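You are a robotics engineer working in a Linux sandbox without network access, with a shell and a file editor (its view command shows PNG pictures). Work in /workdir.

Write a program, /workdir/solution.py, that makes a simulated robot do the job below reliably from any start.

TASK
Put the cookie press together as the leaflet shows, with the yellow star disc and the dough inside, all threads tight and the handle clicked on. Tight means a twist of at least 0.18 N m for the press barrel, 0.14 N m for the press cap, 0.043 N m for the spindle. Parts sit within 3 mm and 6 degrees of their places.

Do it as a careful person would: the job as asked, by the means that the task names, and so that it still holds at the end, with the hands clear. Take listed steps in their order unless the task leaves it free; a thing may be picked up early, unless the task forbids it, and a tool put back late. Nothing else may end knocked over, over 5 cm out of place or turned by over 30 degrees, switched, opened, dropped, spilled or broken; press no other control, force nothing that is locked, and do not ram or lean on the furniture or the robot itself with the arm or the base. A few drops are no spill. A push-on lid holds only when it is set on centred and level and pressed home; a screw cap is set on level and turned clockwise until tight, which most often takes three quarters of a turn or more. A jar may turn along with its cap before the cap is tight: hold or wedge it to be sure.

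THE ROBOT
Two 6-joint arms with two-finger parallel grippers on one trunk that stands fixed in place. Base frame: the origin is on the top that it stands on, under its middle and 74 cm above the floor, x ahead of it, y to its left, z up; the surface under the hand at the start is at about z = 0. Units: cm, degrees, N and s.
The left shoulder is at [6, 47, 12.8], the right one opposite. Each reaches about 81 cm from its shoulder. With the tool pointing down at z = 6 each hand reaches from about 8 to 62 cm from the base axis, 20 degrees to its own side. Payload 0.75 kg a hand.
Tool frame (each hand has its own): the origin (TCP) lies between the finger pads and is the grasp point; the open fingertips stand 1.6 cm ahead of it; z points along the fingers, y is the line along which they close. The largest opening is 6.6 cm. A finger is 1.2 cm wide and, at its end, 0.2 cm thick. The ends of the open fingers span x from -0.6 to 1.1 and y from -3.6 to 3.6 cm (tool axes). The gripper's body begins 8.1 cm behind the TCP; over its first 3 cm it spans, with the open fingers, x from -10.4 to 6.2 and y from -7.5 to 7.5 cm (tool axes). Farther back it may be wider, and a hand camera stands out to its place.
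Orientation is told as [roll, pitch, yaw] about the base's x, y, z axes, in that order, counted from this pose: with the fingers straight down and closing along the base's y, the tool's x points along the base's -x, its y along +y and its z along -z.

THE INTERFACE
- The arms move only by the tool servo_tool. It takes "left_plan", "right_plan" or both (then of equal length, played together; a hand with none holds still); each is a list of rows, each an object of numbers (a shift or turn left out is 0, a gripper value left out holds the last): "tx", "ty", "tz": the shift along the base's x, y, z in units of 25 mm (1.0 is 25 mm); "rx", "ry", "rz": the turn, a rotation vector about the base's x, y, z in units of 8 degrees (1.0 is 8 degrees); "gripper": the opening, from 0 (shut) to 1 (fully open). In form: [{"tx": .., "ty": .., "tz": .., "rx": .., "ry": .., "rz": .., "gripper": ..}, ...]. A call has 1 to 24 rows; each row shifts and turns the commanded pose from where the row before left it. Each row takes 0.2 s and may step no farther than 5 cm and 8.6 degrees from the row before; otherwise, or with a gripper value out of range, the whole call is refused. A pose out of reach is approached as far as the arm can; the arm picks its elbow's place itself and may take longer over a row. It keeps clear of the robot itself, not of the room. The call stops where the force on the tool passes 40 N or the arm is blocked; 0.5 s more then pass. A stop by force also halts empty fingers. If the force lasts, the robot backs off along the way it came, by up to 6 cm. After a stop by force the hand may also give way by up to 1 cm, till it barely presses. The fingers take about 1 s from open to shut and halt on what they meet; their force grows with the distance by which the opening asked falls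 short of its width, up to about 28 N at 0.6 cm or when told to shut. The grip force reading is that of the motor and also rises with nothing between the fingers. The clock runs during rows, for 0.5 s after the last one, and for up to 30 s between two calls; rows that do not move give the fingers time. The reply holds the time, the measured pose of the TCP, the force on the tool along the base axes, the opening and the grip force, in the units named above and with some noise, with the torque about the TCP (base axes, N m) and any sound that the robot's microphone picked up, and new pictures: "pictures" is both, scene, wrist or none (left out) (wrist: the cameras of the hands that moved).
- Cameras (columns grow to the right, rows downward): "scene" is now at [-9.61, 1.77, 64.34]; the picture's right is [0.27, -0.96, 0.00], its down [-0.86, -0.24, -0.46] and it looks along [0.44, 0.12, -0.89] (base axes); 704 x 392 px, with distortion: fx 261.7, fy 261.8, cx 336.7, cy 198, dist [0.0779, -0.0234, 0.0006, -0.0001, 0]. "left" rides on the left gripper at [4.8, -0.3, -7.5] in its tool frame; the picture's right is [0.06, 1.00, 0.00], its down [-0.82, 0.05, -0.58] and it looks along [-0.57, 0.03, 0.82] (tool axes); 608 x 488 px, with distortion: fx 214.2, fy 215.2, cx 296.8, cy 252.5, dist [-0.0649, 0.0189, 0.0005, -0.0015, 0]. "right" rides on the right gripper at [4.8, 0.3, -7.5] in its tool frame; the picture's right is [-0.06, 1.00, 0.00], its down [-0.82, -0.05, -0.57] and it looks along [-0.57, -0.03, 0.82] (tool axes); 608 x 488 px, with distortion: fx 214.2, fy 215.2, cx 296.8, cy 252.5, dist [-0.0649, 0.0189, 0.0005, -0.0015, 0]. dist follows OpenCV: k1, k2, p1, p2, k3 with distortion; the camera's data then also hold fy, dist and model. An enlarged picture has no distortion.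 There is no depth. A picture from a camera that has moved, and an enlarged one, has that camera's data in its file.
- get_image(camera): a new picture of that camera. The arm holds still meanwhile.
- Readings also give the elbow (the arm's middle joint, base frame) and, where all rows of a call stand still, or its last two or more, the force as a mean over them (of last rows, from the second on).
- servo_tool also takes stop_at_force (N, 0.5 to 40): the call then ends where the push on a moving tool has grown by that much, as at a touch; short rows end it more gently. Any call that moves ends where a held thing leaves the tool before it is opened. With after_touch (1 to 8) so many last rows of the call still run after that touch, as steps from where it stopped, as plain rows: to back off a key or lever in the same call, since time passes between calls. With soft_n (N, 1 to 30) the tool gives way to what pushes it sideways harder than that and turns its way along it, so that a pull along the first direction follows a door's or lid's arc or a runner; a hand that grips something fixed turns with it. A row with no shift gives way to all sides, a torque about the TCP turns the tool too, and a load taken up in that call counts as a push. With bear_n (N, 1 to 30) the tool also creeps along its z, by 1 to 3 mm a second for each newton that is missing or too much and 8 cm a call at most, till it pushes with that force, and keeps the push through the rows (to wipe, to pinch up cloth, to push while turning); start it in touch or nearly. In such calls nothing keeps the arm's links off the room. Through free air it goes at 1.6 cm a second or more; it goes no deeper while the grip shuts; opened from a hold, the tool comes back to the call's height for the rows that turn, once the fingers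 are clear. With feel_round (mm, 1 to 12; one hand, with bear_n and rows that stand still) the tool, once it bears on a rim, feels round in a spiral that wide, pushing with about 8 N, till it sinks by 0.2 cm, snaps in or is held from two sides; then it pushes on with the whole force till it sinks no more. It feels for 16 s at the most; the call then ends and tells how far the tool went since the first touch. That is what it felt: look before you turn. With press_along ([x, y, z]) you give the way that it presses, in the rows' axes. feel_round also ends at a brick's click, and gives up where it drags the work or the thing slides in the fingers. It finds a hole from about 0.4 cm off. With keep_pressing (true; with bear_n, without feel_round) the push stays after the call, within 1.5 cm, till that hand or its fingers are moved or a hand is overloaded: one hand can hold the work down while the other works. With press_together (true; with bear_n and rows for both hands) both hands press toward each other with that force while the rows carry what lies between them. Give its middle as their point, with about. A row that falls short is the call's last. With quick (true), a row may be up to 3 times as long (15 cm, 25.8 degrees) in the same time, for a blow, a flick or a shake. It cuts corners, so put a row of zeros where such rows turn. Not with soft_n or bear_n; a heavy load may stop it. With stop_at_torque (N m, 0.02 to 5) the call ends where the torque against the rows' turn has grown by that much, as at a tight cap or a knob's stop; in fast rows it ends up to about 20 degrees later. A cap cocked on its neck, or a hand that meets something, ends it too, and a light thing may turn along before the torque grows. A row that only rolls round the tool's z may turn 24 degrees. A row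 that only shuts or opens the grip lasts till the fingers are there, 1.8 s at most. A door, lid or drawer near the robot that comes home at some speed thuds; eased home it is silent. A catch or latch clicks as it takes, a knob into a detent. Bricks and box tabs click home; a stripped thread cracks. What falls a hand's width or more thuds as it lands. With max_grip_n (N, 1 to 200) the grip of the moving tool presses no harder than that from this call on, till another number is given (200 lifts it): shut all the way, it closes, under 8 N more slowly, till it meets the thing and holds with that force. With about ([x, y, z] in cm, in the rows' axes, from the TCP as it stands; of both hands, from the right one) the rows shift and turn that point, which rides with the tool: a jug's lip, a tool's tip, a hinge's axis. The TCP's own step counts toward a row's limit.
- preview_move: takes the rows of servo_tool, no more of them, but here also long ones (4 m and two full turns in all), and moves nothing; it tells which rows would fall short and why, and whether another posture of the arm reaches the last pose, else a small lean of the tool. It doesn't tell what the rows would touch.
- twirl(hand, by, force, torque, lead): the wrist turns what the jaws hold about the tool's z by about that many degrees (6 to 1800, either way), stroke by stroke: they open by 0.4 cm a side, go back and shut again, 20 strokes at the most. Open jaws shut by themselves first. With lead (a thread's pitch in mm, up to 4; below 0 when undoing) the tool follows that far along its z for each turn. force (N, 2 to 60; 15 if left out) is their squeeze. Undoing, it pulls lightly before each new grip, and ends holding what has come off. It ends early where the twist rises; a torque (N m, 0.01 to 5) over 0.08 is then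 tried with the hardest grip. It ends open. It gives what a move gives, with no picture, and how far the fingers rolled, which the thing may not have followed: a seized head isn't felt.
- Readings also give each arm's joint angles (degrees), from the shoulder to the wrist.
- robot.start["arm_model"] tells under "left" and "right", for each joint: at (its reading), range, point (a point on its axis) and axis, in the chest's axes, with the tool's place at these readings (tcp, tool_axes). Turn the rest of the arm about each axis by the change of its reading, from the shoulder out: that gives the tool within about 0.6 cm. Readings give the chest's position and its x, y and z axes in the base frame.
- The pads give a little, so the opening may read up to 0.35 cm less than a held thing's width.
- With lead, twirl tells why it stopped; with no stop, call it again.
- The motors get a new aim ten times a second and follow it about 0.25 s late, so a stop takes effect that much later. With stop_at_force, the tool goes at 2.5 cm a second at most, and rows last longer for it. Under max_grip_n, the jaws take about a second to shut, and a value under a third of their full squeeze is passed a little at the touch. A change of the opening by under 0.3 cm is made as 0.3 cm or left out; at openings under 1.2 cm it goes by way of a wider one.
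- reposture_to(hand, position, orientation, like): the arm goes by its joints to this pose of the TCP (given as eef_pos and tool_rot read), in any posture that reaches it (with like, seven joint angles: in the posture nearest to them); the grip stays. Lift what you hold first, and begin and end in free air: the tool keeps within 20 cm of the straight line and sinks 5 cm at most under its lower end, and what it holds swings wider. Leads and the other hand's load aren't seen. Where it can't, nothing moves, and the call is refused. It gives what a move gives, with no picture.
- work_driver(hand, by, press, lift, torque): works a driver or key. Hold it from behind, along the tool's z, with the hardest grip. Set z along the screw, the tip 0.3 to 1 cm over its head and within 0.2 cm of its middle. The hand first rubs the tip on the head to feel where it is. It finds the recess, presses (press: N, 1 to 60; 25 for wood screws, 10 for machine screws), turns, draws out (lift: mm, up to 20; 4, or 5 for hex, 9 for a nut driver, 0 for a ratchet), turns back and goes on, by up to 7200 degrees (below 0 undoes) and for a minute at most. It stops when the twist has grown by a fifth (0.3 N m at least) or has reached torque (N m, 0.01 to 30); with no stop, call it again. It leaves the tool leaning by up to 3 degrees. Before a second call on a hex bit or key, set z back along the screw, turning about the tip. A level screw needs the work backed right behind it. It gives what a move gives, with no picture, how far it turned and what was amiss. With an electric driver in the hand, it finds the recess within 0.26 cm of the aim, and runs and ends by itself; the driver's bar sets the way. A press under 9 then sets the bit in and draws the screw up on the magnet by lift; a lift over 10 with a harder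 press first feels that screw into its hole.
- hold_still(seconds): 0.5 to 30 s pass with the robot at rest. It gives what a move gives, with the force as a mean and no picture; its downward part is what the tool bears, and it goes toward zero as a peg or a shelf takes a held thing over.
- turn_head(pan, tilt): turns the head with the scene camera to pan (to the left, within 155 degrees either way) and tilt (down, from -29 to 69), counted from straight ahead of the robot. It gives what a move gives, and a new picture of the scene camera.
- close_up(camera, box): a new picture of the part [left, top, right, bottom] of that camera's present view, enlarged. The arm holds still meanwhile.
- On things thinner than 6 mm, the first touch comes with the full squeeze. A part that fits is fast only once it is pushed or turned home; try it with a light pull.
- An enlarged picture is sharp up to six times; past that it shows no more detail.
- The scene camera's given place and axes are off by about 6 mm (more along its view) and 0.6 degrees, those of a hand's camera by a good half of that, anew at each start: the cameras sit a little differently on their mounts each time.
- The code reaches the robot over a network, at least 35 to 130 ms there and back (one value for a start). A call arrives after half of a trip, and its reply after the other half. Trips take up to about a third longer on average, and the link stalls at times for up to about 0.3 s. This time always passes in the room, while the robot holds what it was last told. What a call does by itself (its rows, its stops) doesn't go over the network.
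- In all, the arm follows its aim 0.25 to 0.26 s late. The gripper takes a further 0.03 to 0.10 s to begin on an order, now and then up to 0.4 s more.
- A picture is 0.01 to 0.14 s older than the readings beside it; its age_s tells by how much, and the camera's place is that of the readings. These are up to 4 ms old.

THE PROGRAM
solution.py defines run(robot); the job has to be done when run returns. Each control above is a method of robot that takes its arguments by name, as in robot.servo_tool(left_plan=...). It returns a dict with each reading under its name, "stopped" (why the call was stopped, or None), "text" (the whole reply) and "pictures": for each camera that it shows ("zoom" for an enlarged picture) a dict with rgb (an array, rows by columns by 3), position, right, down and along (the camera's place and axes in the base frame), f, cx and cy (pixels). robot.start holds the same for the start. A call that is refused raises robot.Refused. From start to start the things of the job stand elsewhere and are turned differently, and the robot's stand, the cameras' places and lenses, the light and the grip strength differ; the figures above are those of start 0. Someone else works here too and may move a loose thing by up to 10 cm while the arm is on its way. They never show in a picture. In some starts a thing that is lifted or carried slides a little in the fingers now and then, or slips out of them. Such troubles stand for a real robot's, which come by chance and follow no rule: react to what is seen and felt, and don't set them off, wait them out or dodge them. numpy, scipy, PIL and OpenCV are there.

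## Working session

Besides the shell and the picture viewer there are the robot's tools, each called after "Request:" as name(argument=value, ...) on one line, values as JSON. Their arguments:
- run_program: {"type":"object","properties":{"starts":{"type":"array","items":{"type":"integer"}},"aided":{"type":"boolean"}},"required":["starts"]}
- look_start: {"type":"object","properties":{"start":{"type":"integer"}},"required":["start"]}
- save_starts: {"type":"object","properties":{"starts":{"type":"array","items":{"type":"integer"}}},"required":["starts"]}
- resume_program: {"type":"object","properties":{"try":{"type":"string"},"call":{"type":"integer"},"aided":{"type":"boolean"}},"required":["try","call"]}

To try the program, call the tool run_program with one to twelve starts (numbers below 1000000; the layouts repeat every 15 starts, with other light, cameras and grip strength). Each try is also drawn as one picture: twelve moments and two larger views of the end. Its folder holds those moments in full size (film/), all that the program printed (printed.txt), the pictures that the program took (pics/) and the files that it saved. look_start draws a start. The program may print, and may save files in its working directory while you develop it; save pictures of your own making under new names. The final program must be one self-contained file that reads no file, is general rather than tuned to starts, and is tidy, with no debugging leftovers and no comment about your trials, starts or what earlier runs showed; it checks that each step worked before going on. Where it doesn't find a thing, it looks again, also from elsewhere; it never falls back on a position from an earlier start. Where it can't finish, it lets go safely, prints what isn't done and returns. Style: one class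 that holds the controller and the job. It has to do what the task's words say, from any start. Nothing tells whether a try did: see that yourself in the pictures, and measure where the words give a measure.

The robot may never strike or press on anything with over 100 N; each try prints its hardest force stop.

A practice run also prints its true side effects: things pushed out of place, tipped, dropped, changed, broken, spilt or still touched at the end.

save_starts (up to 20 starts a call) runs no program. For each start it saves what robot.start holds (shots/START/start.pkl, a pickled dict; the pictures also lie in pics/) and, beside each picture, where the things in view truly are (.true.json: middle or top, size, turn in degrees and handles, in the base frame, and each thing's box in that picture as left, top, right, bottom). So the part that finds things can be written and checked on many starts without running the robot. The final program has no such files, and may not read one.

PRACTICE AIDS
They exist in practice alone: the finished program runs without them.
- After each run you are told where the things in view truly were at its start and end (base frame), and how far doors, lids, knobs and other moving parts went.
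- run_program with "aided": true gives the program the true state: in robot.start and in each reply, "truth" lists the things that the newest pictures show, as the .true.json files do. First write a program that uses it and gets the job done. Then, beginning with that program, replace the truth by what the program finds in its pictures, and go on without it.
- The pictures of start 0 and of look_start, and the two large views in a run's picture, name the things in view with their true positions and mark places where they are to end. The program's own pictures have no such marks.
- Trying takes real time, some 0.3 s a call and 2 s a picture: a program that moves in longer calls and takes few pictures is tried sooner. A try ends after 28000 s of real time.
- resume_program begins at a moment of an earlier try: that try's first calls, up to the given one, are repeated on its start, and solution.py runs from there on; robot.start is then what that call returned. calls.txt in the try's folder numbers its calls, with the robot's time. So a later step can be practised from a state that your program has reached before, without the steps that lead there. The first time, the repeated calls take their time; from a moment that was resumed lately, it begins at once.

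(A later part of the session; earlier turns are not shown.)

```bash
cd /workdir; cat src/d_motion.py
```

```text
# ---------------------------------------------------------------- the job

Setback = RuntimeError
STEPS = ("disc", "barrel", "dough", "piston", "cap", "spindle", "handle")
OTHER = {"left": "right", "right": "left"}
SEARCH_ORDER = ("leaflet", "green disc", "blue disc", "disc", "saucer", "cap", "handle", "ring", "block", "spindle",
                "piston", "dough", "barrel")
LOOKOUTS = [(30, 24, -140), (16, 20, -50), (18, 6, 40), (5, 24, 140)]      # x, y toward the hand's side, wrist roll
WORK_HEIGHTS = {"left": 20.6, "right": 26.7}                                # of the TCP with the dough and the handle
SEATED = [0.05, 0.05, 0.12, 0.7, 0.7, 3]                                    # how closely a part sits in the press
ATTEMPTS = 8
CAMERAS = {"left": "left camera", "right": "right camera", "scene": "scene camera"}


def row(step):
    return dict(zip(("tx", "ty", "tz", "rx", "ry", "rz"), (step / [2.5, 2.5, 2.5, 8, 8, 8]).tolist()))


def steps_along(hand, path):
    poses = forward(hand, path)
    return step_between(poses[:-1], poses[1:])


class CookiePress:
    """Controller of both arms, the estimate of what lies where, and the steps of the leaflet."""

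    def __init__(self, robot):
        self.robot, self.last = robot, robot.start
        self.random = np.random.default_rng(0)
        self.arms = {hand: Record(command=self.reading(hand), sag=JOINT_SAG, adrift=True, offsets=np.zeros(6),
                                  seen_at=self.reading(hand)) for hand in HANDS}
        self.frames, self.site, self.pan, self.barrel_ends_known = {}, None, None, False
        self.fitted, self.lost, self.hold, self.setbacks = [], set(), None, 0
        self.turned, self.twists, self.clicked, self.fast = 0, [], False, False      # how far the present part has got
        self.slots = {name: slice(6 * k, 6 * k + 6) for k, name in enumerate([*HANDS, *CAMERAS.values(), *SHAPES])}
        self.covariance = np.zeros((6 * len(self.slots),) * 2)
        for hand in HANDS:
            self.doubt(hand, [1.0, 0.6, 0.9, 2.7, 1.7, 3.0])
            mount = inverse(self.tool(hand)) @ camera_pose(robot.start["pictures"][hand])
            self.put(CAMERAS[hand], mount, [0.3] * 3 + [0.35] * 3, hand)

    # ---- readings

    def call(self, control, **arguments):
        try:
            reply = getattr(self.robot, control)(**arguments)
        except self.robot.Refused as refusal:
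            raise Setback(f"{control} was refused: {refusal}") from None
        if "left_eef_pos" in reply:
            self.last = reply
        self.clicked |= any(line.startswith("heard") and ("snap" in line or "click" in line) for line in reply["text"].split("\n"))
        return reply

    def reading(self, hand):
        """The joints as the motors read them."""
        axes = Rotation.from_euler("xyz", self.last[hand + "_tool_rot"], degrees=True).as_matrix() @ DOWN
        return solve(hand, pose(self.last[hand + "_eef_pos"], axes))

    def joints(self, hand):
        return self.reading(hand) + self.arms[hand].offsets

    def tool(self, hand):
        return forward(hand, self.joints(hand))

    def width(self, hand):
        return self.last[hand + "_gripper_width"]

    def held(self, hand):
        return next((name for name in PARTS if name in self.frames and self.frames[name].parent == hand), None)

    def push(self, hand):
        return self.last[hand + "_contact_force"][2]

    def twist(self, hand):
        """The torque with which the hand turns clockwise: the mean of the reading and of what the wrist's lag tells."""
        lag = np.radians(self.arms[hand].command[5] - self.reading(hand)[5])
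        return (JOINT_STIFFNESS[5] * lag - self.tool(hand)[:3, 2] @ self.last[hand + "_wrist_torque"]) / 2

    # ---- moving a soft arm

    def servo(self, hand, rows, **options):
        arm = self.arms[hand]
        for first in range(0, len(rows), 24):
            reply = self.call("servo_tool", **{hand + "_plan": rows[first:first + 24]}, **options)
            if reply["stopped"] or "out of reach" in reply["text"]:
                arm.command, arm.adrift = self.reading(hand), True
                if "left the tool" in reply["text"] and self.held(hand):
                    self.lose(self.held(hand))
                raise Setback(reply["stopped"] or f"the {hand} hand fell short")

    def lead(self, hand, q, way=0):
        """How far the command has to lie ahead of joints q to move each one way (1 or -1), or to leave it at ease (0)."""
        reach = norm((links(hand, q)[1] - SHOULDER[hand])[..., :2])[..., None]
        return self.arms[hand].sag + 0.4 * way * JOINT_PLAY + (way - 1) * (reach - 22) * JOINT_LIFT

    def anchor(self, hand):
        """Give the arm a fresh command where it stands, so that the command is known exactly."""
        arm = self.arms[hand]
        arm.sag = JOINT_SAG
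        T = forward(hand, self.reading(hand) + self.lead(hand, self.reading(hand)))
        place = T[:3, 3].round(2)
        angles = Rotation.from_matrix(T[:3, :3] @ DOWN).as_euler("xyz", degrees=True).round(1)
        self.call("reposture_to", hand=hand, position=place.tolist(), orientation=angles.tolist(),
                  like=list(self.last[hand + "_joint angles"]))
        arm.command = solve(hand, pose(place, Rotation.from_euler("xyz", angles, degrees=True).as_matrix() @ DOWN))
        arm.adrift = False

    def drive(self, hand, commands, rest=0):
        """Send joint commands, one row each where the row limits allow."""
        arm = self.arms[hand]
        rows = []
        for step in steps_along(hand, np.vstack([arm.command, commands])):
            count = int(max(norm(step[:3]) / 4.8, norm(step[3:]) / 8.5)) + 1
            rows += [row(step / count)] * count
        arm.command = np.array(commands[-1])
        self.servo(hand, rows + [{}] * rest)

    def learn_sag(self, hand, before, way):
        """Update the middle of each joint's friction band after it was driven one way."""
        arm, now = self.arms[hand], self.reading(hand)
        followed = ((now - before) * way > 0.04) | (np.abs(now - before) > 1)
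        arm.sag = arm.sag + np.abs(way) * (arm.command - now - self.lead(hand, now, way)) + 0.15 * way * JOINT_PLAY * ~followed

    def follow(self, hand, path):
        """Lead the joints along a path, commanding ahead of each by its friction."""
        arm = self.arms[hand]
        before = q = self.reading(hand)
        lead, way, commands = arm.command - q, np.zeros(6), []
        for target in path - arm.offsets:
            moves = np.abs(target - q) > 0.1
            way, q = np.where(moves, np.sign(target - q), way), np.where(moves, target, q)
            lead = np.where(way != 0, self.lead(hand, q, way), lead)
            commands.append(q + lead)
        self.drive(hand, commands, rest=1)
        self.learn_sag(hand, before, way)

    def line(self, hand, A, B, pace):
        """Joints along the straight line between two tool poses, pace cm to a row."""
        step = step_between(A, B)
        count = int(max(norm(step[:3]) / pace, norm(step[3:]) / 7)) + 1
        return solve(hand, moved(A, np.outer(np.arange(1, count + 1) / count, step)))

    def slide(self, hand, T, pace=1.5):
        path = self.line(hand, self.tool(hand), T, pace)
        if np.abs(np.diff(np.vstack([self.joints(hand), path]), axis=0)).max() > 40:
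            raise Setback(f"no straight way for the {hand} hand")
        self.follow(hand, path)

    def miss(self, hand, T):
        """The step to T, and the Jacobian, both for the point that leads: the fingertips or the held thing's foot."""
        tool, name = self.tool(hand), self.held(hand)
        lead = lever(tool[:3, :3] @ (self.frames[name].pose[:3, 3] if name else Z))
        return lead @ step_between(tool, T), lead @ jacobian(hand, self.joints(hand))

    def nudge(self, hand, T):
        """One small move toward T by those joints whose friction would spoil less than they gain; False if none."""
        arm, before = self.arms[hand], self.reading(hand)
        weights = np.array([1, 1, 0.5, 0.07, 0.07, 0.02])
        miss, J = self.miss(hand, T)
        miss, J = miss * weights, J * weights[:, None]
        free = np.array(list(product((False, True), repeat=6)))
        changes = np.linalg.pinv(J * free[:, None]) @ miss * free
        commands = np.where(free, before + changes + self.lead(hand, before, np.sign(changes)), arm.command)
        spoilt = free * norm(J.T) * (0.02 + 0.03 * np.abs(changes) + 0.2 * np.abs(commands - changes - arm.command))
        best = np.argmin(norm(changes @ J.T - miss) ** 2 + norm(spoilt) ** 2)
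        if best:
            self.drive(hand, [commands[best]])
            self.learn_sag(hand, before, np.sign(changes[best]))
        return best > 0

    def creep(self, hand, T, pace=0.5, within=0.05):
        """Go straight to T in short steps, each corrected by the readings; False if the hand comes down on something."""
        arm, start = self.arms[hand], self.tool(hand)
        step = step_between(start, T)
        count = int(norm(step[:3]) / pace) + 1
        free = [(max(self.push(hand), 3), arm.sag)]        # push and sag for as long as the hand kept up
        for k in range(1, count + 6):
            if k >= count and norm(self.miss(hand, T)[0] * [1, 1, 0.4, 0.05, 0.05, 0]) < within:
                break
            aim = moved(start, step * min(k / count, 1))
            if not self.nudge(hand, aim) and k >= count:
                break
            if self.tool(hand)[2, 3] < aim[2, 3] + 0.12 or step[2] > -0.3:
                free.append((self.push(hand), arm.sag))
            elif self.push(hand) > max(np.median([push for push, _ in free]), 2) + 8:
                arm.sag = free[max(len(free) - 2, 0)][1]
                return False
        arm.sag = free[-1][1]
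        return True

    def bear(self, hand, force):
        """Push straight down with this force from where the hand is, by the give of its joints."""
        arm, q = self.arms[hand], self.reading(hand)
        torques = np.degrees(jacobian(hand, q)[2]) / 100 * -force
        give = 0.8 * np.degrees(torques / JOINT_STIFFNESS)          # the push unloads the gears, so their friction falls
        goal = np.r_[(q + give + self.lead(hand, q, np.clip(give / 0.3, -1, 1)))[:5], arm.command[5]]
        self.drive(hand, np.linspace(arm.command, goal, int(np.abs(goal - arm.command).max() / 0.7) + 2)[1:], rest=2)

    def roll(self, hand, degrees, pitch=0.0):
        """Turn the wrist, clockwise if positive, and sink by pitch for each turn."""
        arm = self.arms[hand]
        change = np.linalg.solve(jacobian(hand, self.joints(hand)), np.r_[-pitch * degrees / 360 * Z, 0, 0, 0])
        change[5] += degrees
        self.drive(hand, np.linspace(arm.command, arm.command + change, int(abs(degrees) / 8.3) + 2)[1:])

    def set_fingers(self, hand, width, force=200):
        self.servo(hand, [{"gripper": min(width / FULL_OPENING, 1)}, {}], max_grip_n=force)

    # ---- keeping clear

    def clearance(self, hand, q, width, load=(), touched=()):
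        """Least gap between the arm, at joints q (n, 6), and the room.

        load: what it holds, as (name, pose in the tool); touched: what the fingers and the load may touch."""
        middles, radii = arm_balls(hand, q, width)
        radii = radii + 0.7 * (radii > 2)
        for name, T in load:
            points = carry(forward(hand, q), carry(T, hull(name)))
            middles, radii = np.concatenate([middles, points], -2), np.append(radii, np.zeros(points.shape[-2]))
        gaps = {name: distance(name, carry(inverse(T), middles)) for name, T in (ROBOT_BODY | self.things(hand)).items()}
        gaps["table"] = middles[..., 2]
        return np.min([(gap - radii)[..., (radii > 2) | (name not in touched)].min(-1) for name, gap in gaps.items()], 0)

    def load(self, hand):
        back = inverse(self.tool(hand))
        return [(name, back @ T) for name, T in self.things().items() if self.rides_on(name, hand)]

    def spread(self, hand, corners, pace):
        """Joint vectors along straight joint-space legs, close enough together for one row each."""
        path = [corners[0]]
        for a, b in zip(corners, corners[1:]):
            steps = steps_along(hand, np.linspace(a, b, 9))
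            count = int(8 * max(norm(steps[:, :3]).max() / pace, norm(steps[:, 3:]).max() / 7.5) + 0.95)
            path += list(np.linspace(a, b, count + 1)[1:])

    def detours(self, hand, start, goal):
        """Lists of corners between two joint vectors, the low and direct ones first."""
        yield []
        ends = forward(hand, np.array([start, goal]))
        inward = unit((SHOULDER[hand] - ends[:, :3, 3]) * [1, 1, 0])
        for level in np.arange(ends[:, 2, 3].min(), 38, 2.5):
            rise = np.outer(np.maximum(level - ends[:, 2, 3], 0), Z)
            for pull in (0, 5, 12):
                yield list(solve(hand, shifted(ends, rise + pull * inward)))
        for _ in range(300):
            shifts = self.random.normal(size=(2, 3)) * 7 + np.outer(self.random.uniform(0, 22, 2), Z)
            vias = solve(hand, shifted(ends, shifts))
            vias[:, 5] = self.random.permutation([start[5], goal[5], start[5], goal[5], *vias[:, 5]])[:2]
            yield list(vias)

    def allowed(self, hand, path, onward):
        """Whether the robot would follow a path that begins where the hand is without meeting itself."""
        arm = self.arms[hand]
        picks = np.unique(np.linspace(0, len(path) - 1, 24 - len(onward)).round().astype(int))
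        q = np.vstack([path[picks], *onward]) - arm.offsets
        rows = [row(step) for step in steps_along(hand, np.vstack([arm.command, q + self.lead(hand, q)]))]
        return "fall short" not in self.call("preview_move", **{hand + "_plan": rows})["text"]

    def route(self, hand, goal, margin=1.2, onward=()):
        """A path to the joints goal that keeps the hand and what it holds clear of everything, or None.

        onward: joints that the robot has to allow after it."""
        if self.arms[hand].adrift:
            self.anchor(hand)
        start, width, load = self.joints(hand), self.width(hand), self.load(hand)
        ends = np.array([start, goal])
        end_gaps, refusals = self.clearance(hand, ends, width, load), 0
        for corners in self.detours(hand, start, goal):
            if corners and not in_range(np.array(corners)).all():
                continue
            path = self.spread(hand, [start, *corners, goal], 2 if load else 2.8)
            from_ends = np.abs(path - ends[:, None]).max(-1)
            wanted = np.minimum(margin + 0.4 * refusals, (end_gaps[:, None] - 0.15 + 0.05 * from_ends).min(0))
            if (self.clearance(hand, path, width, load) > wanted).all():
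                if self.allowed(hand, path, onward):
                    return path
                refusals += 1
                if refusals == (2 if len(onward) else 5):
                    break
        return None

    def travel(self, hand, goal, margin=1.2):
        path = self.route(hand, goal, margin)
        if path is None:
            raise Setback(f"no free way for the {hand} hand")
        self.follow(hand, path)

    def parked(self, hand):
        return solve(hand, pose(SHOULDER[hand] * [1, 1, 0] + [15, 0, 29], DOWN))

    def fold_away(self, hand):
        """Draw the hand in, higher than anything on the table, and swing it to its own side."""
        self.anchor(hand)
        start, goal = self.joints(hand), self.parked(hand)
        self.follow(hand, self.spread(hand, [start, np.r_[start[0], goal[1:5], start[5]], goal], 3))
```

```bash
cd /workdir; cat src/e_see.py
```

```text
    # ---- what lies where: a tree of frames, with one Kalman filter over them and the joints' offsets

    def put(self, name, T, spread, parent=None):
        """Enter a frame afresh, with its pose in its parent and the standard deviations of that."""
        slot = self.slots[name]
        self.frames[name] = Record(pose=T, parent=parent)
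        self.covariance[slot], self.covariance[:, slot] = 0, 0
        self.doubt(name, spread)

    def doubt(self, name, spread):
        """Add to a frame's uncertainty; what a hand holds turns about the TCP."""
        held = name in SHAPES and self.frames[name].parent in HANDS
        arm = lever(self.frames[name].pose[:3, 3]) if held else np.eye(6)
        self.covariance[self.slots[name], self.slots[name]] += arm * np.square(spread) @ arm.T

    def where(self, name):
        if name is None or name in HANDS:
            return self.tool(name) if name else np.eye(4)
        return self.where(self.frames[name].parent) @ self.frames[name].pose

    def things(self, without=""):
        """The poses of all known things, but for a frame and what rides on it."""
        return {name: self.where(name) for name in self.frames if name in SHAPES and not self.rides_on(name, without)}

    def landmarks(self):
        """The known things that can be told in a picture and do not lie inside the press."""
        return [name for name in SHAPES if name in self.frames.keys() - self.lost and SHAPES[name].colour
                and not (name in ("disc", "dough", "piston") and self.rides_on(name, "ring"))]

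    def middle(self, name):
        return carry(self.where(name), SHAPES[name].middle[None])[0]

    def rides_on(self, name, bearer):
        while name in self.frames and name != bearer:
            name = self.frames[name].parent
        return name == bearer

    def sway(self, name, point):
        """How a point that rides on a frame shifts and turns with each entry of the filter's state."""
        if name is None:
            return np.zeros((6, len(self.covariance)))
        parent = None if name in HANDS else self.frames[name].parent
        own = jacobian(name, self.joints(name)) if name in HANDS else np.kron(np.eye(2), self.where(parent)[:3, :3])
        J = self.sway(parent, point)
        J[:, self.slots[name]] += lever(point - self.where(name)[:3, 3]) @ own
        return J

    def correct(self, J, information, pull):
        """Take in a measurement of J times the state's error."""
        gain = self.covariance @ J.T @ np.linalg.inv(information @ J @ self.covariance @ J.T + np.eye(len(J)))
        change = gain @ pull
        self.covariance -= gain @ information @ J @ self.covariance
        self.covariance = (self.covariance + self.covariance.T) / 2
        for hand, arm in self.arms.items():
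            arm.offsets += change[self.slots[hand]]
        for name, frame in self.frames.items():
            frame.pose = moved(frame.pose, change[self.slots[name]])

    def between(self, name, other, point):
        """How a point on one frame shifts and turns against another frame, in that one's axes."""
        return np.kron(np.eye(2), self.where(other)[:3, :3].T) @ (self.sway(name, point) - self.sway(other, point))

    def attach(self, name, parent):
        """From now on a thing rides on another frame."""
        T, change = self.where(name), np.eye(len(self.covariance))
        change[self.slots[name]] = self.between(name, parent, T[:3, 3])
        self.covariance = change @ self.covariance @ change.T
        self.frames[name] = Record(pose=inverse(self.where(parent)) @ T, parent=parent)

    def tie(self, name, other, height, shift, axis, spread):
        """Take in what contact tells: the shift that is due to the point at a height on a thing's axis, and where
        that axis points, both in another frame. spread: standard deviations, inf for what is left open."""
        T = self.where(name)
        information = np.diag(1 / np.square(spread))
        step = np.r_[shift, turn_of(swing(self.where(other)[:3, :3].T @ T[:3, 2], axis))]
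        self.correct(self.between(name, other, T[:3, 3] + height * T[:3, 2]), information, information @ step)

    def settle(self, name, level=0.0):
        """Take in that a thing now rests at a level: upright, or on its side if it is nearer to that."""
        T = self.where(name)
        lying = tilt_of(T) > 60
        self.doubt(name, [0.15, 0.15, 3, 30, 30, 2])
        self.tie(name, None, 0, (level + lying * SHAPES[name].solids[0].outer - T[2, 3]) * Z,
                 T[:3, 2] * [1, 1, 0] if lying else Z, [np.inf, np.inf, 0.03, 0.2, 0.2, np.inf])

    def lose(self, name):
        """Think of a thing as standing somewhere below its last known place, until it is found again."""
        T = self.where(name)
        self.put(name, pose(self.middle(name) * [1, 1, 0], swing(T[:3, 2], Z) @ T[:3, :3]), np.zeros(6))
        self.lost.add(name)

    # ---- looking

    def look(self, camera):
        if camera in HANDS:
            arm = self.arms[camera]
            self.doubt(camera, 0.06 * np.sqrt(np.minimum(np.abs(self.reading(camera) - arm.seen_at) / 20, 1)))
            arm.seen_at = self.reading(camera)
        return view_of(camera, self.call("get_image", camera=camera)["pictures"][camera])

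    def enlarge(self, view, points, tiles=1):
        """Add to a view sharper pictures, tiles by tiles of them, of the part that shows these points."""
        whole = view.pictures[0]
        places = pixels(whole, carry(inverse(self.where(CAMERAS[view.camera])), points))
        low, high = np.maximum(places.min(0), 0), np.minimum(places.max(0), whole["rgb"].shape[1::-1])
        if (high - low).min() > 12:
            across, down = np.linspace(low, high, tiles + 1).astype(int).T.tolist()
            for (left, right), (top, bottom) in product(pairwise(across), pairwise(down)):
                reply = self.call("close_up", camera=view.camera, box=[left, top, right, bottom])
                add_detail(view, reply["pictures"]["zoom"])

    def blockers(self, frame, name, without=""):
        back = inverse(frame)
        return [("gripped dough" if other == "dough" and self.frames[other].parent in HANDS else other, back @ T)
                for other, T in self.things(without).items() if other != name]

    def match(self, view, name):
        """Fit a thing to a view, as far from its estimate as the filter allows; None if too little of it shows."""
        form = "gripped dough" if name == "dough" and self.frames[name].parent in HANDS else name
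        looks, camera, middle = SHAPES[form], self.where(CAMERAS[view.camera]), self.middle(name)
        ahead = carry(inverse(camera), middle[None])[0]
        if ahead[2] < 0.45 * norm(ahead):
            return None
        J = self.sway(name, middle) - self.sway(CAMERAS[view.camera], middle)
        wander = np.sqrt(np.linalg.eigvalsh(J[:3] @ self.covariance @ J[:3].T)[-1])
        size = looks.size * norm(ahead) / max(norm(ahead) - looks.size, 0.6 * norm(ahead))
        rough = cut(view, ahead, size + 3.5 * wander + 0.8, looks.scale)
        frame = camera @ rough.frame
        J = np.kron(np.eye(2), frame[:3, :3].T) @ J
        T, blockers, prior = inverse(frame) @ self.where(name), self.blockers(frame, name), J @ self.covariance @ J.T
        if scores(rough, form, T, blockers, square(0))[1][0] < 0.25:
            return None
        step = locate(rough, form, T, blockers, prior)
        fine = cut(view, ahead, size + norm(step[:2]) + 1, np.clip(1.3 * rough.sharpness, 1.2 * looks.scale, 2.6 * looks.scale))
        fine.image = blur(fine.image, 0.8)
        step, information, pull, share = best_fit(fine, form, T, blockers, prior, step)
        T = moved_about(T, step, rough.depth * Z)
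        score, seen = scores(rough, form, T, blockers, square(0))
        across = np.hypot(0.015, 0.15 / rough.sharpness) * max(9 / looks.scale, 1) + 0.5 * max(0.65 - share, 0)
        floor = np.diag(np.square([across, across, 0.012 * rough.depth, 1, 1, 0.5]))
        soften = np.linalg.inv(np.eye(6) + information @ floor)
        information, pull = soften @ information, soften @ pull
        left = pull - information @ prior @ np.linalg.solve(information @ prior + np.eye(6), pull)
        surprise = left @ prior @ left
        sure = score[0] > 0.08 and share > 0.4 and score[0] + share > 0.8 and surprise < 25
        return Record(J=J, information=information, pull=pull, score=score[0], share=share, seen=seen[0], sure=sure,
                      merit=score[0] + share - 0.02 * surprise, pose=frame @ T, patch=fine, T=T, blockers=blockers, surprise=surprise)

    def confirm(self, view, name, slack=None):
        """Refine the estimate by a thing in a view: True if it is there, False if not, None if that cannot be told.

        slack: how far it may have shifted, should it not be just where it is thought to be."""
        seen, covariance = self.match(view, name), self.covariance.copy()
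        if seen is None:
            return None
        if slack is not None and not (seen.sure and seen.share > 0.85):
            self.doubt(name, slack)
            wider = self.match(view, name)
            if wider and wider.sure and wider.merit > seen.merit + 0.08:
                seen = wider
            else:
                self.covariance = covariance
        if seen.sure:
            self.correct(seen.J, seen.information, seen.pull)
            return True
        return False if seen.seen > 0.5 and seen.merit < 0.55 else None

    def slack(self, name):
        """How far a thing may have shifted unnoticed: down through the fingers, or over the table."""
        parent = self.frames[name].parent
        if parent in HANDS:
            return [0.07 + 0.4 * abs(self.tool(parent)[2, 0]), 0.02, 0.45, 0.3, 2, 1]
        return [0.5, 0.5, 0, 0, 0, 6] if parent is None else None

    def observe(self, camera, *close):
        """Refine the estimate by a new picture, enlarged on the close things; tells how each thing in it fared."""
        view = self.look(camera)
        for name in close:
            self.enlarge(view, carry(self.where(name), 1.3 * (hull(name) - SHAPES[name].middle) + SHAPES[name].middle))
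        ranges = {name: norm(self.middle(name) - self.where(CAMERAS[camera])[:3, 3]) for name in self.landmarks()
                  if name not in (*close, "leaflet", "barrel") and not ("ring" in close and self.rides_on(name, "ring"))}
        near = [name for name in sorted(ranges, key=ranges.get) if ranges[name] < 42]
        found = {}
        for name in near:
            if sum(map(bool, found.values())) < 4:
                found[name] = self.confirm(view, name)
        return found | {name: self.confirm(view, name, self.slack(name)) for name in close}

    def level(self, name, place):
        """The height of what a thing rests on at a place."""
        def over(bearer):
            return bearer in self.frames and distance(bearer, (inverse(self.where(bearer)) @ [*place[:2], 0.4, 1])[:3]) < 0

        if name in ("green disc", "blue disc") or name == "disc" and over("board") and norm((place - self.middle("board"))[:2]) < 2:
            return POST_TOP
        return SHAPES["board"].height if over("board") else SAUCER_WELL if over("saucer") and name != "saucer" else 0

    def sightings(self, view, name):
        """Poses on the table at which a thing seems to lie, the likeliest first."""
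        looks, camera, found = SHAPES[name], self.where(CAMERAS[view.camera]), []
        scale, half = looks.scale, 5.2 + 1.2 * looks.size
        shifts = square(4.3 * scale, int(scale / 4) + (scale < 4))
        for cell in TABLE_CELLS:
            ahead = carry(inverse(camera), cell[None])[0]
            if ahead[2] < 0.5 * norm(ahead):
                continue
            glance = cut(view, ahead, 7, 4)
            if cv2.erode(glance.free * 1.0 if looks.ridges else cues(glance, looks.colour)[1], np.ones((2, 2))).max() < 0.5:
                continue
            patch = cut(view, ahead, half, scale)
            frame = camera @ patch.frame
            blockers = self.blockers(frame, name, without=name)
            for rest in resting(name, name in self.frames):
                T = shifted(rest, [*cell[:2], self.level(name, cell)])
                score, seen = scores(patch, name, inverse(frame) @ T, blockers, shifts)
                score *= seen > 0.3
                middle = carry(T, looks.middle[None])[0]
                spot = spots(patch, carry(inverse(frame), middle[None])[0]) + shifts[score.argmax()]
                ray = frame[:3, :3] @ np.r_[(spot - patch.centre) / scale, patch.depth]
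                for level in (POST_TOP, SHAPES["board"].height, SAUCER_WELL, 0):
                    place = frame[:3, 3] + ray * (middle[2] - T[2, 3] + rest[2, 3] + level - frame[2, 3]) / ray[2]
                    if self.level(name, place) >= level:
                        break
                found.append((score.max(), shifted(T, place - middle)))
        kept = []
        for score, T in sorted(found, key=lambda entry: -entry[0]):
            if score < 0.15 or len(kept) == 5:
                break
            same = any(norm(carry(T, looks.middle[None]) - carry(K, looks.middle[None])) < 1.5
                       and abs(tilt_of(K) - tilt_of(T)) < 5 for K in kept)
            if not same and not self.overlaps(name, T):
                kept.append(T)
        return kept

    def overlaps(self, name, T):
        """Whether a thing at T would lie inside another one, or behind the leaflet."""
        body, others = carry(T, flesh(name)), (ROBOT_BODY | self.things(without=name)).items()
        inside = [(distance(other, carry(inverse(P), body)) < -0.4).mean() for other, P in others]
        hidden = shaded(body, self.where(CAMERAS["scene"])[:3, 3], others)
        return max(inside) > 0.25 or hidden.mean() > 0.8

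    def find(self, view, name):
        """Search the table for a thing and enter it; tells whether it was found."""
        eye, centre, tries = self.where(CAMERAS[view.camera])[:3, 3], SHAPES[name].middle, []
        for T in self.sightings(view, name):
            uneven = name == "dough" and self.level(name, T[:3, 3]) > 0
            spread = [0.5, 0.5, 0.03 + 0.1 * uneven, 0.2 + 2 * uneven, 0.2 + 2 * uneven, 6]
            for _ in range(2):
                self.put(name, T, spread)
                seen = self.match(view, name)
                if seen:
                    axes, ray = turn(step_between(T, seen.pose)[5] * Z) @ T[:3, :3], carry(seen.pose, centre[None])[0] - eye
                    T = pose(eye + ray * (carry(T, centre[None])[0] - eye)[2] / ray[2] - axes @ centre, axes)
            tries.append((seen.score + 2 * seen.share if seen else 0, T, spread))
            if tries[-1][0] > 2.2:
                break
        worth, T, spread = max(tries, key=lambda entry: entry[0], default=(0, None, None))
        if worth < (1.75 if name != "leaflet" else 1.2):
            return False
        self.put(name, T, spread)
        self.barrel_ends_known &= name != "barrel"
        if seen := self.match(view, name):
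            self.doubt(name, [4, 4, 0, 0, 0, 10])
            self.correct(seen.J, seen.information, seen.pull)
        return bool(seen)

    def lodged(self, view, name, bearer, height):
        """Enter a thing as standing in another one; tells whether it is seen there."""
        axes = self.where(name)[:3, :3] if name in self.frames else np.eye(3)
        self.put(name, pose(height * Z, self.where(bearer)[:3, :3].T @ swing(axes[:, 2], Z) @ axes), SEATED, bearer)
        return bool(self.confirm(view, name, [0, 0, 0.4, 0, 0, 10]))

    def seek(self, view, name):
        """Look for a thing wherever it may be; where it is not found, what was known of it is kept."""
        searches = [partial(self.find, view, name)]
        if name == "spindle" and "block" in self.frames:
            searches.insert(0, partial(self.lodged, view, name, "block", BLOCK_WELL))
        if name == self.due() and {name, "ring"} <= self.frames.keys():
            near = norm((self.middle(name) - self.middle("ring"))[:2]) < 3
            searches.insert(0 if near else 2, partial(self.lodged, view, name, "ring", PARTS[name].seat))
        for search in searches:
            known = dict(self.frames), self.covariance.copy()
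            if search():
                self.lost.discard(name)
                return True
            self.frames, self.covariance = known
        return False

    def search(self, camera, wanted):
        """Look over the table with one camera; returns those of the wanted things that it does not find."""
        view, missing = self.look(camera), []
        self.enlarge(view, TABLE_CORNERS, 2)
        there = [name for name in self.landmarks() if self.confirm(view, name, self.slack(name))]
        for name in wanted:
            if name not in there and not self.seek(view, name):
                missing.append(name)
            if "board" not in self.frames and {"green disc", "blue disc"} <= self.frames.keys():
                green, blue = self.middle("green disc") * [1, 1, 0], self.middle("blue disc") * [1, 1, 0]
                self.put("board", pose((green + blue) / 2, swing(X, green - blue)), np.zeros(6))
        return missing
```

```bash
cd /workdir; sed -n 1,330p src/f_job.py
```

```text
    # ---- taking stock

    def face(self, pan):
        picture = self.call("turn_head", pan=pan, tilt=69)["pictures"]["scene"]
        self.put(CAMERAS["scene"], camera_pose(picture), [0.6, 0.6, 0.8, 0.6, 0.6, 0.6])
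        self.pan = pan

    def survey(self):
        """Find all that is still loose, and the things to keep clear of; look from elsewhere for what is missing."""
        missing = [name for name in SEARCH_ORDER if not self.rides_on(name, "ring") or name in ("ring", *self.lost)]
        for pan in (0, 35, -35):
            if pan != self.pan:
                self.face(pan)
            missing = self.search("scene", missing)
            if not missing:
                return
        for hand, spot in product(HANDS, LOOKOUTS):
            if any(name in PARTS for name in missing) and self.hover(hand, *spot):
                missing = self.search(hand, missing)
                self.park(hand)
        if any(name in PARTS for name in missing):
            raise Setback("cannot find the " + " or the ".join(missing))

    def hover(self, hand, x, y, roll):
        """Bring the hand above a place on its own side, well clear of everything; tells whether it could."""
        side = np.sign(SHOULDER[hand][1])
        for height in range(20, 33, 3):
            goal = np.r_[solve(hand, pose((x, side * y, height), DOWN))[:5], side * roll]
            if in_range(goal) and self.clearance(hand, goal[None], FULL_OPENING)[0] > 3:
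                path = self.route(hand, goal, 3)
                if path is not None:
                    self.follow(hand, path)
                    return True
        return False

    def calibrate(self, hand):
        """Learn the joints' offsets and the camera's place from views of the table at several wrist rolls."""
        for spot in LOOKOUTS:
            if self.hover(hand, *spot):
                view = self.look(hand)
                self.enlarge(view, TABLE_CORNERS, 2)
                names = [name for name in SEARCH_ORDER[1:] if name in self.frames and name != "barrel"]
                for name in sorted(names, key=lambda name: norm(self.middle(name) - self.tool(hand)[:3, 3])):
                    self.confirm(view, name)
        self.park(hand)

    def see(self, hand, name, *also):
        """Look closely at a thing, and at others with it. A thing that is missed is sought anew, unless that has often been tried."""
        found = self.observe(hand, *["ring"] * (self.frames[name].parent == "ring"), *also, name)
        if found[name] is False and self.setbacks < ATTEMPTS / 2:
            self.lost.add(name)
            raise Setback(f"the {name} is not where it was")
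        return found

    # ---- taking and setting down

    def park(self, hand):
        if np.abs(self.joints(hand) - self.parked(hand))[:5].max() > 8:
            self.travel(hand, np.r_[self.parked(hand)[:5], self.joints(hand)[5]], 2)

    def rise(self, hand, height):
        if self.arms[hand].adrift:
            self.anchor(hand)
        self.slide(hand, shifted(self.tool(hand), height * Z), 0.6 if self.held(hand) else 1.2)

    def descents(self, hand, tools, height, touched, load=()):
        """For coming down to each tool pose from a height: the joints on the way, the least gap, and whether it can be done."""
        stages = solve(hand, shifted(tools, np.outer([height, height / 2, 0], Z)[:, None]))
        gaps = self.clearance(hand, stages, self.width(hand), load, touched).min(0)
        return stages, gaps, in_range(stages).all(0) & (np.abs(stages[0] - stages[2]).max(-1) < 40) & (gaps > 0.2)

    def approach(self, hand, tools, costs, height, touched):
        """Bring the hand height above the best of these tool poses that it can come down to; returns that one or None."""
        stages, gaps, possible = self.descents(hand, tools, height, touched, self.load(hand))
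        costs = costs + 2 * np.maximum(2.5 - gaps, 0) + np.abs(stages[0] - self.joints(hand))[:, 5] / 400
        costs += np.maximum(np.abs(stages[2, :, 3]) - 45, 0) / 30
        costs += self.setbacks * self.random.uniform(0, 2, len(costs))
        leeway = np.vstack([circle(0.9, height / 2, 5), circle(-0.9, 0, 5)])
        for k in [k for k in np.argsort(costs) if possible[k]][:60]:
            path = self.route(hand, stages[0, k], onward=solve(hand, shifted(tools[k], leeway)))
            if path is not None:
                self.follow(hand, path)
                return tools[k]
        return None

    def straight_grasps(self, name):
        """Tool poses for taking an upright thing, with their costs."""
        T = self.where(name)
        grip = 1.6 if name == "disc" and T[2, 3] < POST_TOP - 0.4 else self.hold.grip
        leans = [0 * Y, 15 * Y, -15 * Y, 30 * Y, -30 * Y] + [10 * X, -10 * X] * (name == "handle")
        for yaw, lean in product((-10, 0, 10, 170, 180, 190) if name == "handle" else range(0, 360, 10), leans):
            pivot = pose((grip - 1 + norm(lean) / 75) * Z, turn(yaw * Z) @ turn(lean) @ DOWN)
            yield T @ pivot @ pose(-Z), 6 * lean.any() + norm(lean) / 10 + (name == "handle" and yaw % 180 != 0)

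    def righting_grasps(self, name):
        """The same for a thing that is not upright. It is taken at a slant, so that leaning the hand the other way turns it
        by a quarter turn; failing that from above, to be laid down anew. The handle's wings allow no slant."""
        T = self.where(name)
        way = T[:3, 0] if name == "handle" else T[:3, 2]
        yaws = FULL_TURN if abs(way[2]) > 0.94 else (0, 180) if name == "dough" else (0,)
        centre = carry(T, self.hold.grip * Z[None])[0] + 0.2 * Z
        for yaw, lean, flip in product(yaws, (0,) if name == "handle" else (45, 37, 53, 0), (0, 180)):
            heading = np.degrees(np.arctan2(way[1], way[0])) + yaw
            tool = pose(centre, turn(heading * Z) @ turn(lean * Y) @ turn((180 - flip) * Z) @ DOWN)
            tool = tool if name in ("barrel", "dough") else tool @ pose((-0.25, 0, -1))
            lowest = carry(tool, FINGER_CORNERS)[:, 2].min() - self.level(name, centre)
            yield shifted(tool, max(0.25 - lowest, 0) * Z), (abs(lean - 45) / 8 if lean else 30) + flip / 90

    def top_of(self, name):
        return max(carry(self.where(other), hull(other))[:, 2].max() for other in (name, *self.riders(name)))

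    def reach(self, name):
        """Take hold of a thing with the nearest hand that can; returns that hand."""
        upright = tilt_of(self.where(name)) < 20
        self.hold = (PARTS if upright else ASLANT)[name]
        for top in self.topmost() * (name == "ring"):
            self.hold = Record(**vars(PARTS[top]) | {"grip": PARTS[top].seat + PARTS[top].grip})
        for hand in sorted(HANDS, key=lambda hand: norm(SHOULDER[hand] - self.middle(name))):
            self.park(OTHER[hand])
            if name == "barrel" and not self.barrel_ends_known and not upright:
                self.tell_ends(hand)
            tools, costs = map(np.array, zip(*(self.straight_grasps if upright else self.righting_grasps)(name)))
            clear = self.top_of(name) + FINGER_TIP + 0.6 - tools[0, 2, 3]
            self.set_fingers(hand, self.hold.opening)
            grasp = self.approach(hand, tools, costs, clear + 2.5, ("table", *self.riders(name), name))
            if grasp is not None:
                break
        else:
            raise Setback(f"no hand can get at the {name}")
        on_part = inverse(self.where(name)) @ grasp
        self.see(hand, name)
        self.slide(hand, shifted(self.where(name) @ on_part, clear * Z))
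        self.see(hand, name)
        self.creep(hand, shifted(self.where(name) @ on_part, clear * Z), within=0.1)
        if not self.creep(hand, self.where(name) @ on_part) and self.tool(hand)[2, 3] > grasp[2, 3] + 0.4:
            raise Setback(f"the fingers came down on something at the {name}")
        self.see(hand, name)
        self.creep(hand, self.where(name) @ on_part)
        self.grip(hand, name)
        return hand

    def take(self, name):
        hand = self.reach(name)
        self.rise(hand, 4 if name == "spindle" else 1.6)
        self.check_hold(hand)
        return hand

    def riders(self, name):
        return [other for other in self.things() if other != name and self.rides_on(other, name)]

    def topmost(self):
        """The part that was last screwed on, if any, as a list."""
        return [name for name in self.fitted if PARTS[name].turns][-1:]

    def grip(self, hand, name):
        """Close the fingers on a thing, which centres it between them."""
        part = self.hold
        self.set_fingers(hand, part.width - 0.9, part.force)
        for _ in range(4):
            if self.width(hand) > part.width + 0.25:
                self.servo(hand, [{}] * 4)
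        if abs(self.width(hand) - part.width) > 0.5:
            self.set_fingers(hand, part.opening)
            self.lost.add(name)
            raise Setback(f"the fingers did not close on the {name}")
        self.attach(name, hand)
        if name == "dough" and self.frames[name].pose[2, 2] > 0:
            self.turn_over(name)
        T = self.frames[name].pose
        if name == "dough":
            T[:3, :3] = T[:3, :3] @ turn(np.degrees(np.arctan2(-T[1, 0], T[1, 1])) * Z)
        endwise = abs(T[1, 2]) > 0.7
        height = part.grip if endwise else -T[:3, 3] @ T[:3, 2]
        self.doubt(name, [0.05, 1, 0.05, 10, 0.7, 10 * (abs(T[2, 2]) < 0.98)])
        self.tie(name, hand, height, -(T[:3, 3] + height * T[:3, 2]) * Y, T[:3, 2] * (Y if endwise else X + Z),
                 [np.inf, 0.04, np.inf, 0.7, np.inf, 0.7 if abs(T[2, 2]) < 0.98 else np.inf])

    def turn_over(self, name):
        """Swap the two ends of a thing that looks alike at both."""
        frame = self.frames[name]
        before, frame.pose = frame.pose, frame.pose @ pose(SHAPES[name].height * Z, turn(180 * X))
        change = np.eye(len(self.covariance))
        change[self.slots[name], self.slots[name]] = lever(frame.pose[:3, 3] - before[:3, 3])
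        self.covariance = change @ self.covariance @ change.T

    def check_hold(self, hand, *also):
        """Make sure that the hand still has its thing, and see how it lies in the fingers."""
        name = self.held(hand)
        if abs(self.width(hand) - self.hold.width) > 0.55:
            raise Setback(f"the {name} has left the fingers")
        self.doubt(name, [0.03, 0.005, 0.03, 0.1, 0.4, 0.1])
        return self.see(hand, name, *also)

    def placings(self, hand, place):
        """Tool poses, all round, that put the held thing on a place: upright if the hand can lean so far; else a long
        thing on its side, and a short one as nearly upright as it gets, to tip over from there."""
        name = self.held(hand)
        T = self.frames[name].pose
        up, middle = T[:3, 2], carry(T, SHAPES[name].middle[None])[0]
        if up[2] > -0.5:
            aside = 1.45 * Y if name == "handle" else 1.15 * X
            up = unit(-Z + (up * up[2] if name in LONG else np.copysign(aside, up)))
        foot = middle - up * ((middle - carry(T, hull(name))) @ up).max()
        axes = about(Z, np.arange(0, 360, 10)) @ DOWN @ swing(up, -Z)
        return pose(place - axes @ foot, axes)

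    def free_spots(self, hand, name):
        """Places with room round them, away from the site and well within the hand's reach, the best first."""
        spots = np.array(list(product(range(4, 42, 2), range(-40, 41, 2), [0.0])))
        reach = norm((spots - SHOULDER[hand])[:, :2])
        room = self.room(spots, self.things(without=hand))
        if self.site is not None:
            room = np.minimum(room, norm(spots - self.site) - 7)
        costs = 3 * np.maximum(8 - room, 0) + norm(spots - self.middle(name)) / 8 + np.maximum(np.abs(reach - 34) - 10, 0)
        return [spots[k] for k in np.argsort(costs) if room[k] > SHAPES[name].solids[0].outer + 1.5]

    def room(self, spots, names):
        """How far spots on the table are from the named things and the robot."""
        probes = spots[:, None] + np.outer([0.3, 2.4], Z)
        others = ROBOT_BODY | {name: self.where(name) for name in names}
        return np.min([distance(name, carry(inverse(T), probes)).min(1) for name, T in others.items()], 0)

    def set_down(self, hand, places=None):
        """Put the held thing on the first of these places, or of the free ones, that the hand can serve. The spindle
        stands only in its block, and what has to lie is laid so that the hand can take it again at a slant."""
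        name = self.held(hand)
        axis = self.frames[name].pose[:3, 2]
        stands = axis[2] <= -0.5
        in_block = name == "spindle" and stands
        places = [self.where("block")[:3, 3] + BLOCK_WELL * Z] if in_block else places or self.free_spots(hand, name)
        height, touched = 4 if in_block else 1.6, ("table", "block") if in_block else ("table",)
        for place in places[:36:3] + places[36::25]:
            tools = self.placings(hand, place)
            if name in LONG and not stands:
                slanted = tools @ pose(axes=swing(Z, Z - axis) @ turn(180 * (axis[0] < 0) * Z))
                _, gaps, possible = self.descents(hand, slanted, 7, touched)
                tools = tools[possible & (gaps > 1)]
            chosen = self.approach(hand, tools, np.zeros(len(tools)), height, touched) if len(tools) else None
            if chosen is not None:
                break
        else:
            raise Setback(f"no place for the {name}")
        self.observe(hand, *["block"] * in_block, name)
        tools = self.placings(hand, self.where("block")[:3, 3] + BLOCK_WELL * Z if in_block else place)
        chosen = tools[norm(step_between(tools, chosen)).argmin()]
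        self.creep(hand, shifted(chosen, (height - 0.8) * Z), within=0.1)
        self.creep(hand, shifted(chosen, -0.1 * Z), 0.25)
        self.bear(hand, 0)
        self.attach(name, None)
        self.set_fingers(hand, self.hold.opening)
        if stands or name in LONG:
            self.settle(name, place[2])
        else:
            self.lost.add(name)
            self.creep(hand, self.tool(hand) @ pose(-2.5 * Z), within=0.3)
        self.withdraw(hand, name)

    def withdraw(self, hand, name):
        """Lift the open fingers clear of a thing."""
        self.creep(hand, shifted(self.tool(hand), 0.8 * Z), within=0.2)
        self.rise(hand, max(self.top_of(name) + FINGER_TIP + 1.6 - self.tool(hand)[2, 3], 0.5))

    def tell_ends(self, hand):
        """Find out which end of the lying barrel is the upper one: there the tube stands out beyond its thread."""
        T = self.where("barrel")
        heading = np.degrees(np.arctan2(T[1, 2], T[0, 2]))
        votes = []
        self.set_fingers(hand, 0, 5)
        for side, height in product((90, -90), (8.5, 11)):
            axes = turn((heading + side) * Z) @ DOWN
            tool = pose(self.middle("barrel") * [1, 1, 0] + height * Z - 1.5 * axes[:, 0], axes)
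            if self.approach(hand, tool[None], np.zeros(1), 0, ()) is not None:
                self.see(hand, "barrel")
                view, T = self.look(hand), self.where("barrel")
                for z in (0.5, 10):
                    self.enlarge(view, carry(T, np.vstack([circle(2.9, z - 1.2, 12), circle(2.9, z + 1.2, 12)])))
                T = inverse(self.where(CAMERAS[hand])) @ T
                votes.append(np.clip(lip(view, T, 10.2, 1) - lip(view, T, 0.2, -1), -0.06, 0.06))
        self.barrel_ends_known = True
        if sum(votes) < 0:
            self.turn_over("barrel")

    # ---- the leaflet's steps

    def choose_site(self):
        """A place for the press that both hands reach at full height, with the fewest parts in the way."""
        spots = np.vstack([self.where("ring")[:3, 3] * [1, 1, 0], *product(range(12, 25), np.arange(-6, 2, 0.5), [0])])
        bend = np.min([solve(hand, pose(spots + height * Z, DOWN))[:, 2] for hand, height in WORK_HEIGHTS.items()], 0)
        fixed = self.room(spots, [name for name in self.things() if name not in PARTS or name == "spindle"])
        bend[0] += 2.5
        costs = 20 * np.maximum(JOINT_LOW[2] + 4 - bend, 0) - np.minimum(bend, 48) / 10 + 10 * np.maximum(6 - fixed, 0)
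        costs += sum(self.crowds(name, spots) for name in PARTS) * (4 if "barrel" in self.fitted else 1)
        costs[0] -= 1 + bool(self.fitted)
        return spots[costs.argmin()]

    def crowds(self, name, spots):
        """Whether a loose part would be in the way of a press at each spot, or hard to take beside it."""
        if name == "spindle" or self.rides_on(name, "ring"):
            return np.zeros(len(spots), bool)
        gap = distance(name, carry(inverse(self.where(name)), spots + Z))
        return gap < (6 if name in ("disc", "barrel") else 8.5)

    def prepare(self):
        """Have the press at a site that suits both hands, with room round it."""
        self.site = self.choose_site()
        for name in PARTS:
            if self.crowds(name, self.site[None])[0] and "barrel" not in self.fitted:
                self.set_down(self.take(name))
        if norm((self.where("ring")[:3, 3] - self.site)[:2]) > 0.5:
            self.set_down(self.take("ring"), [self.site])

    def fetch(self, name):
        """Have a part upright and straight in a hand; returns the hand."""
        for _ in range(6):
            hand = self.take(name)
            if self.frames[name].pose[2, 2] < -0.9975 and self.hold is PARTS[name]:
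                return hand
            self.set_down(hand)
            if self.lost:
                self.park(hand)
                self.survey()
        raise Setback(f"cannot get a straight hold of the {name}")

    def aim(self, hand, height):
        """The tool pose nearest to the present one that holds the part upright over the press, at a height."""
        T, tool = self.where(self.held(hand)), self.tool(hand)
        return pose(self.where("ring")[:3, 3] + height * Z, swing(T[:3, 2], Z)) @ shifted(tool, -T[:3, 3])

    def insert(self, hand, name):
```

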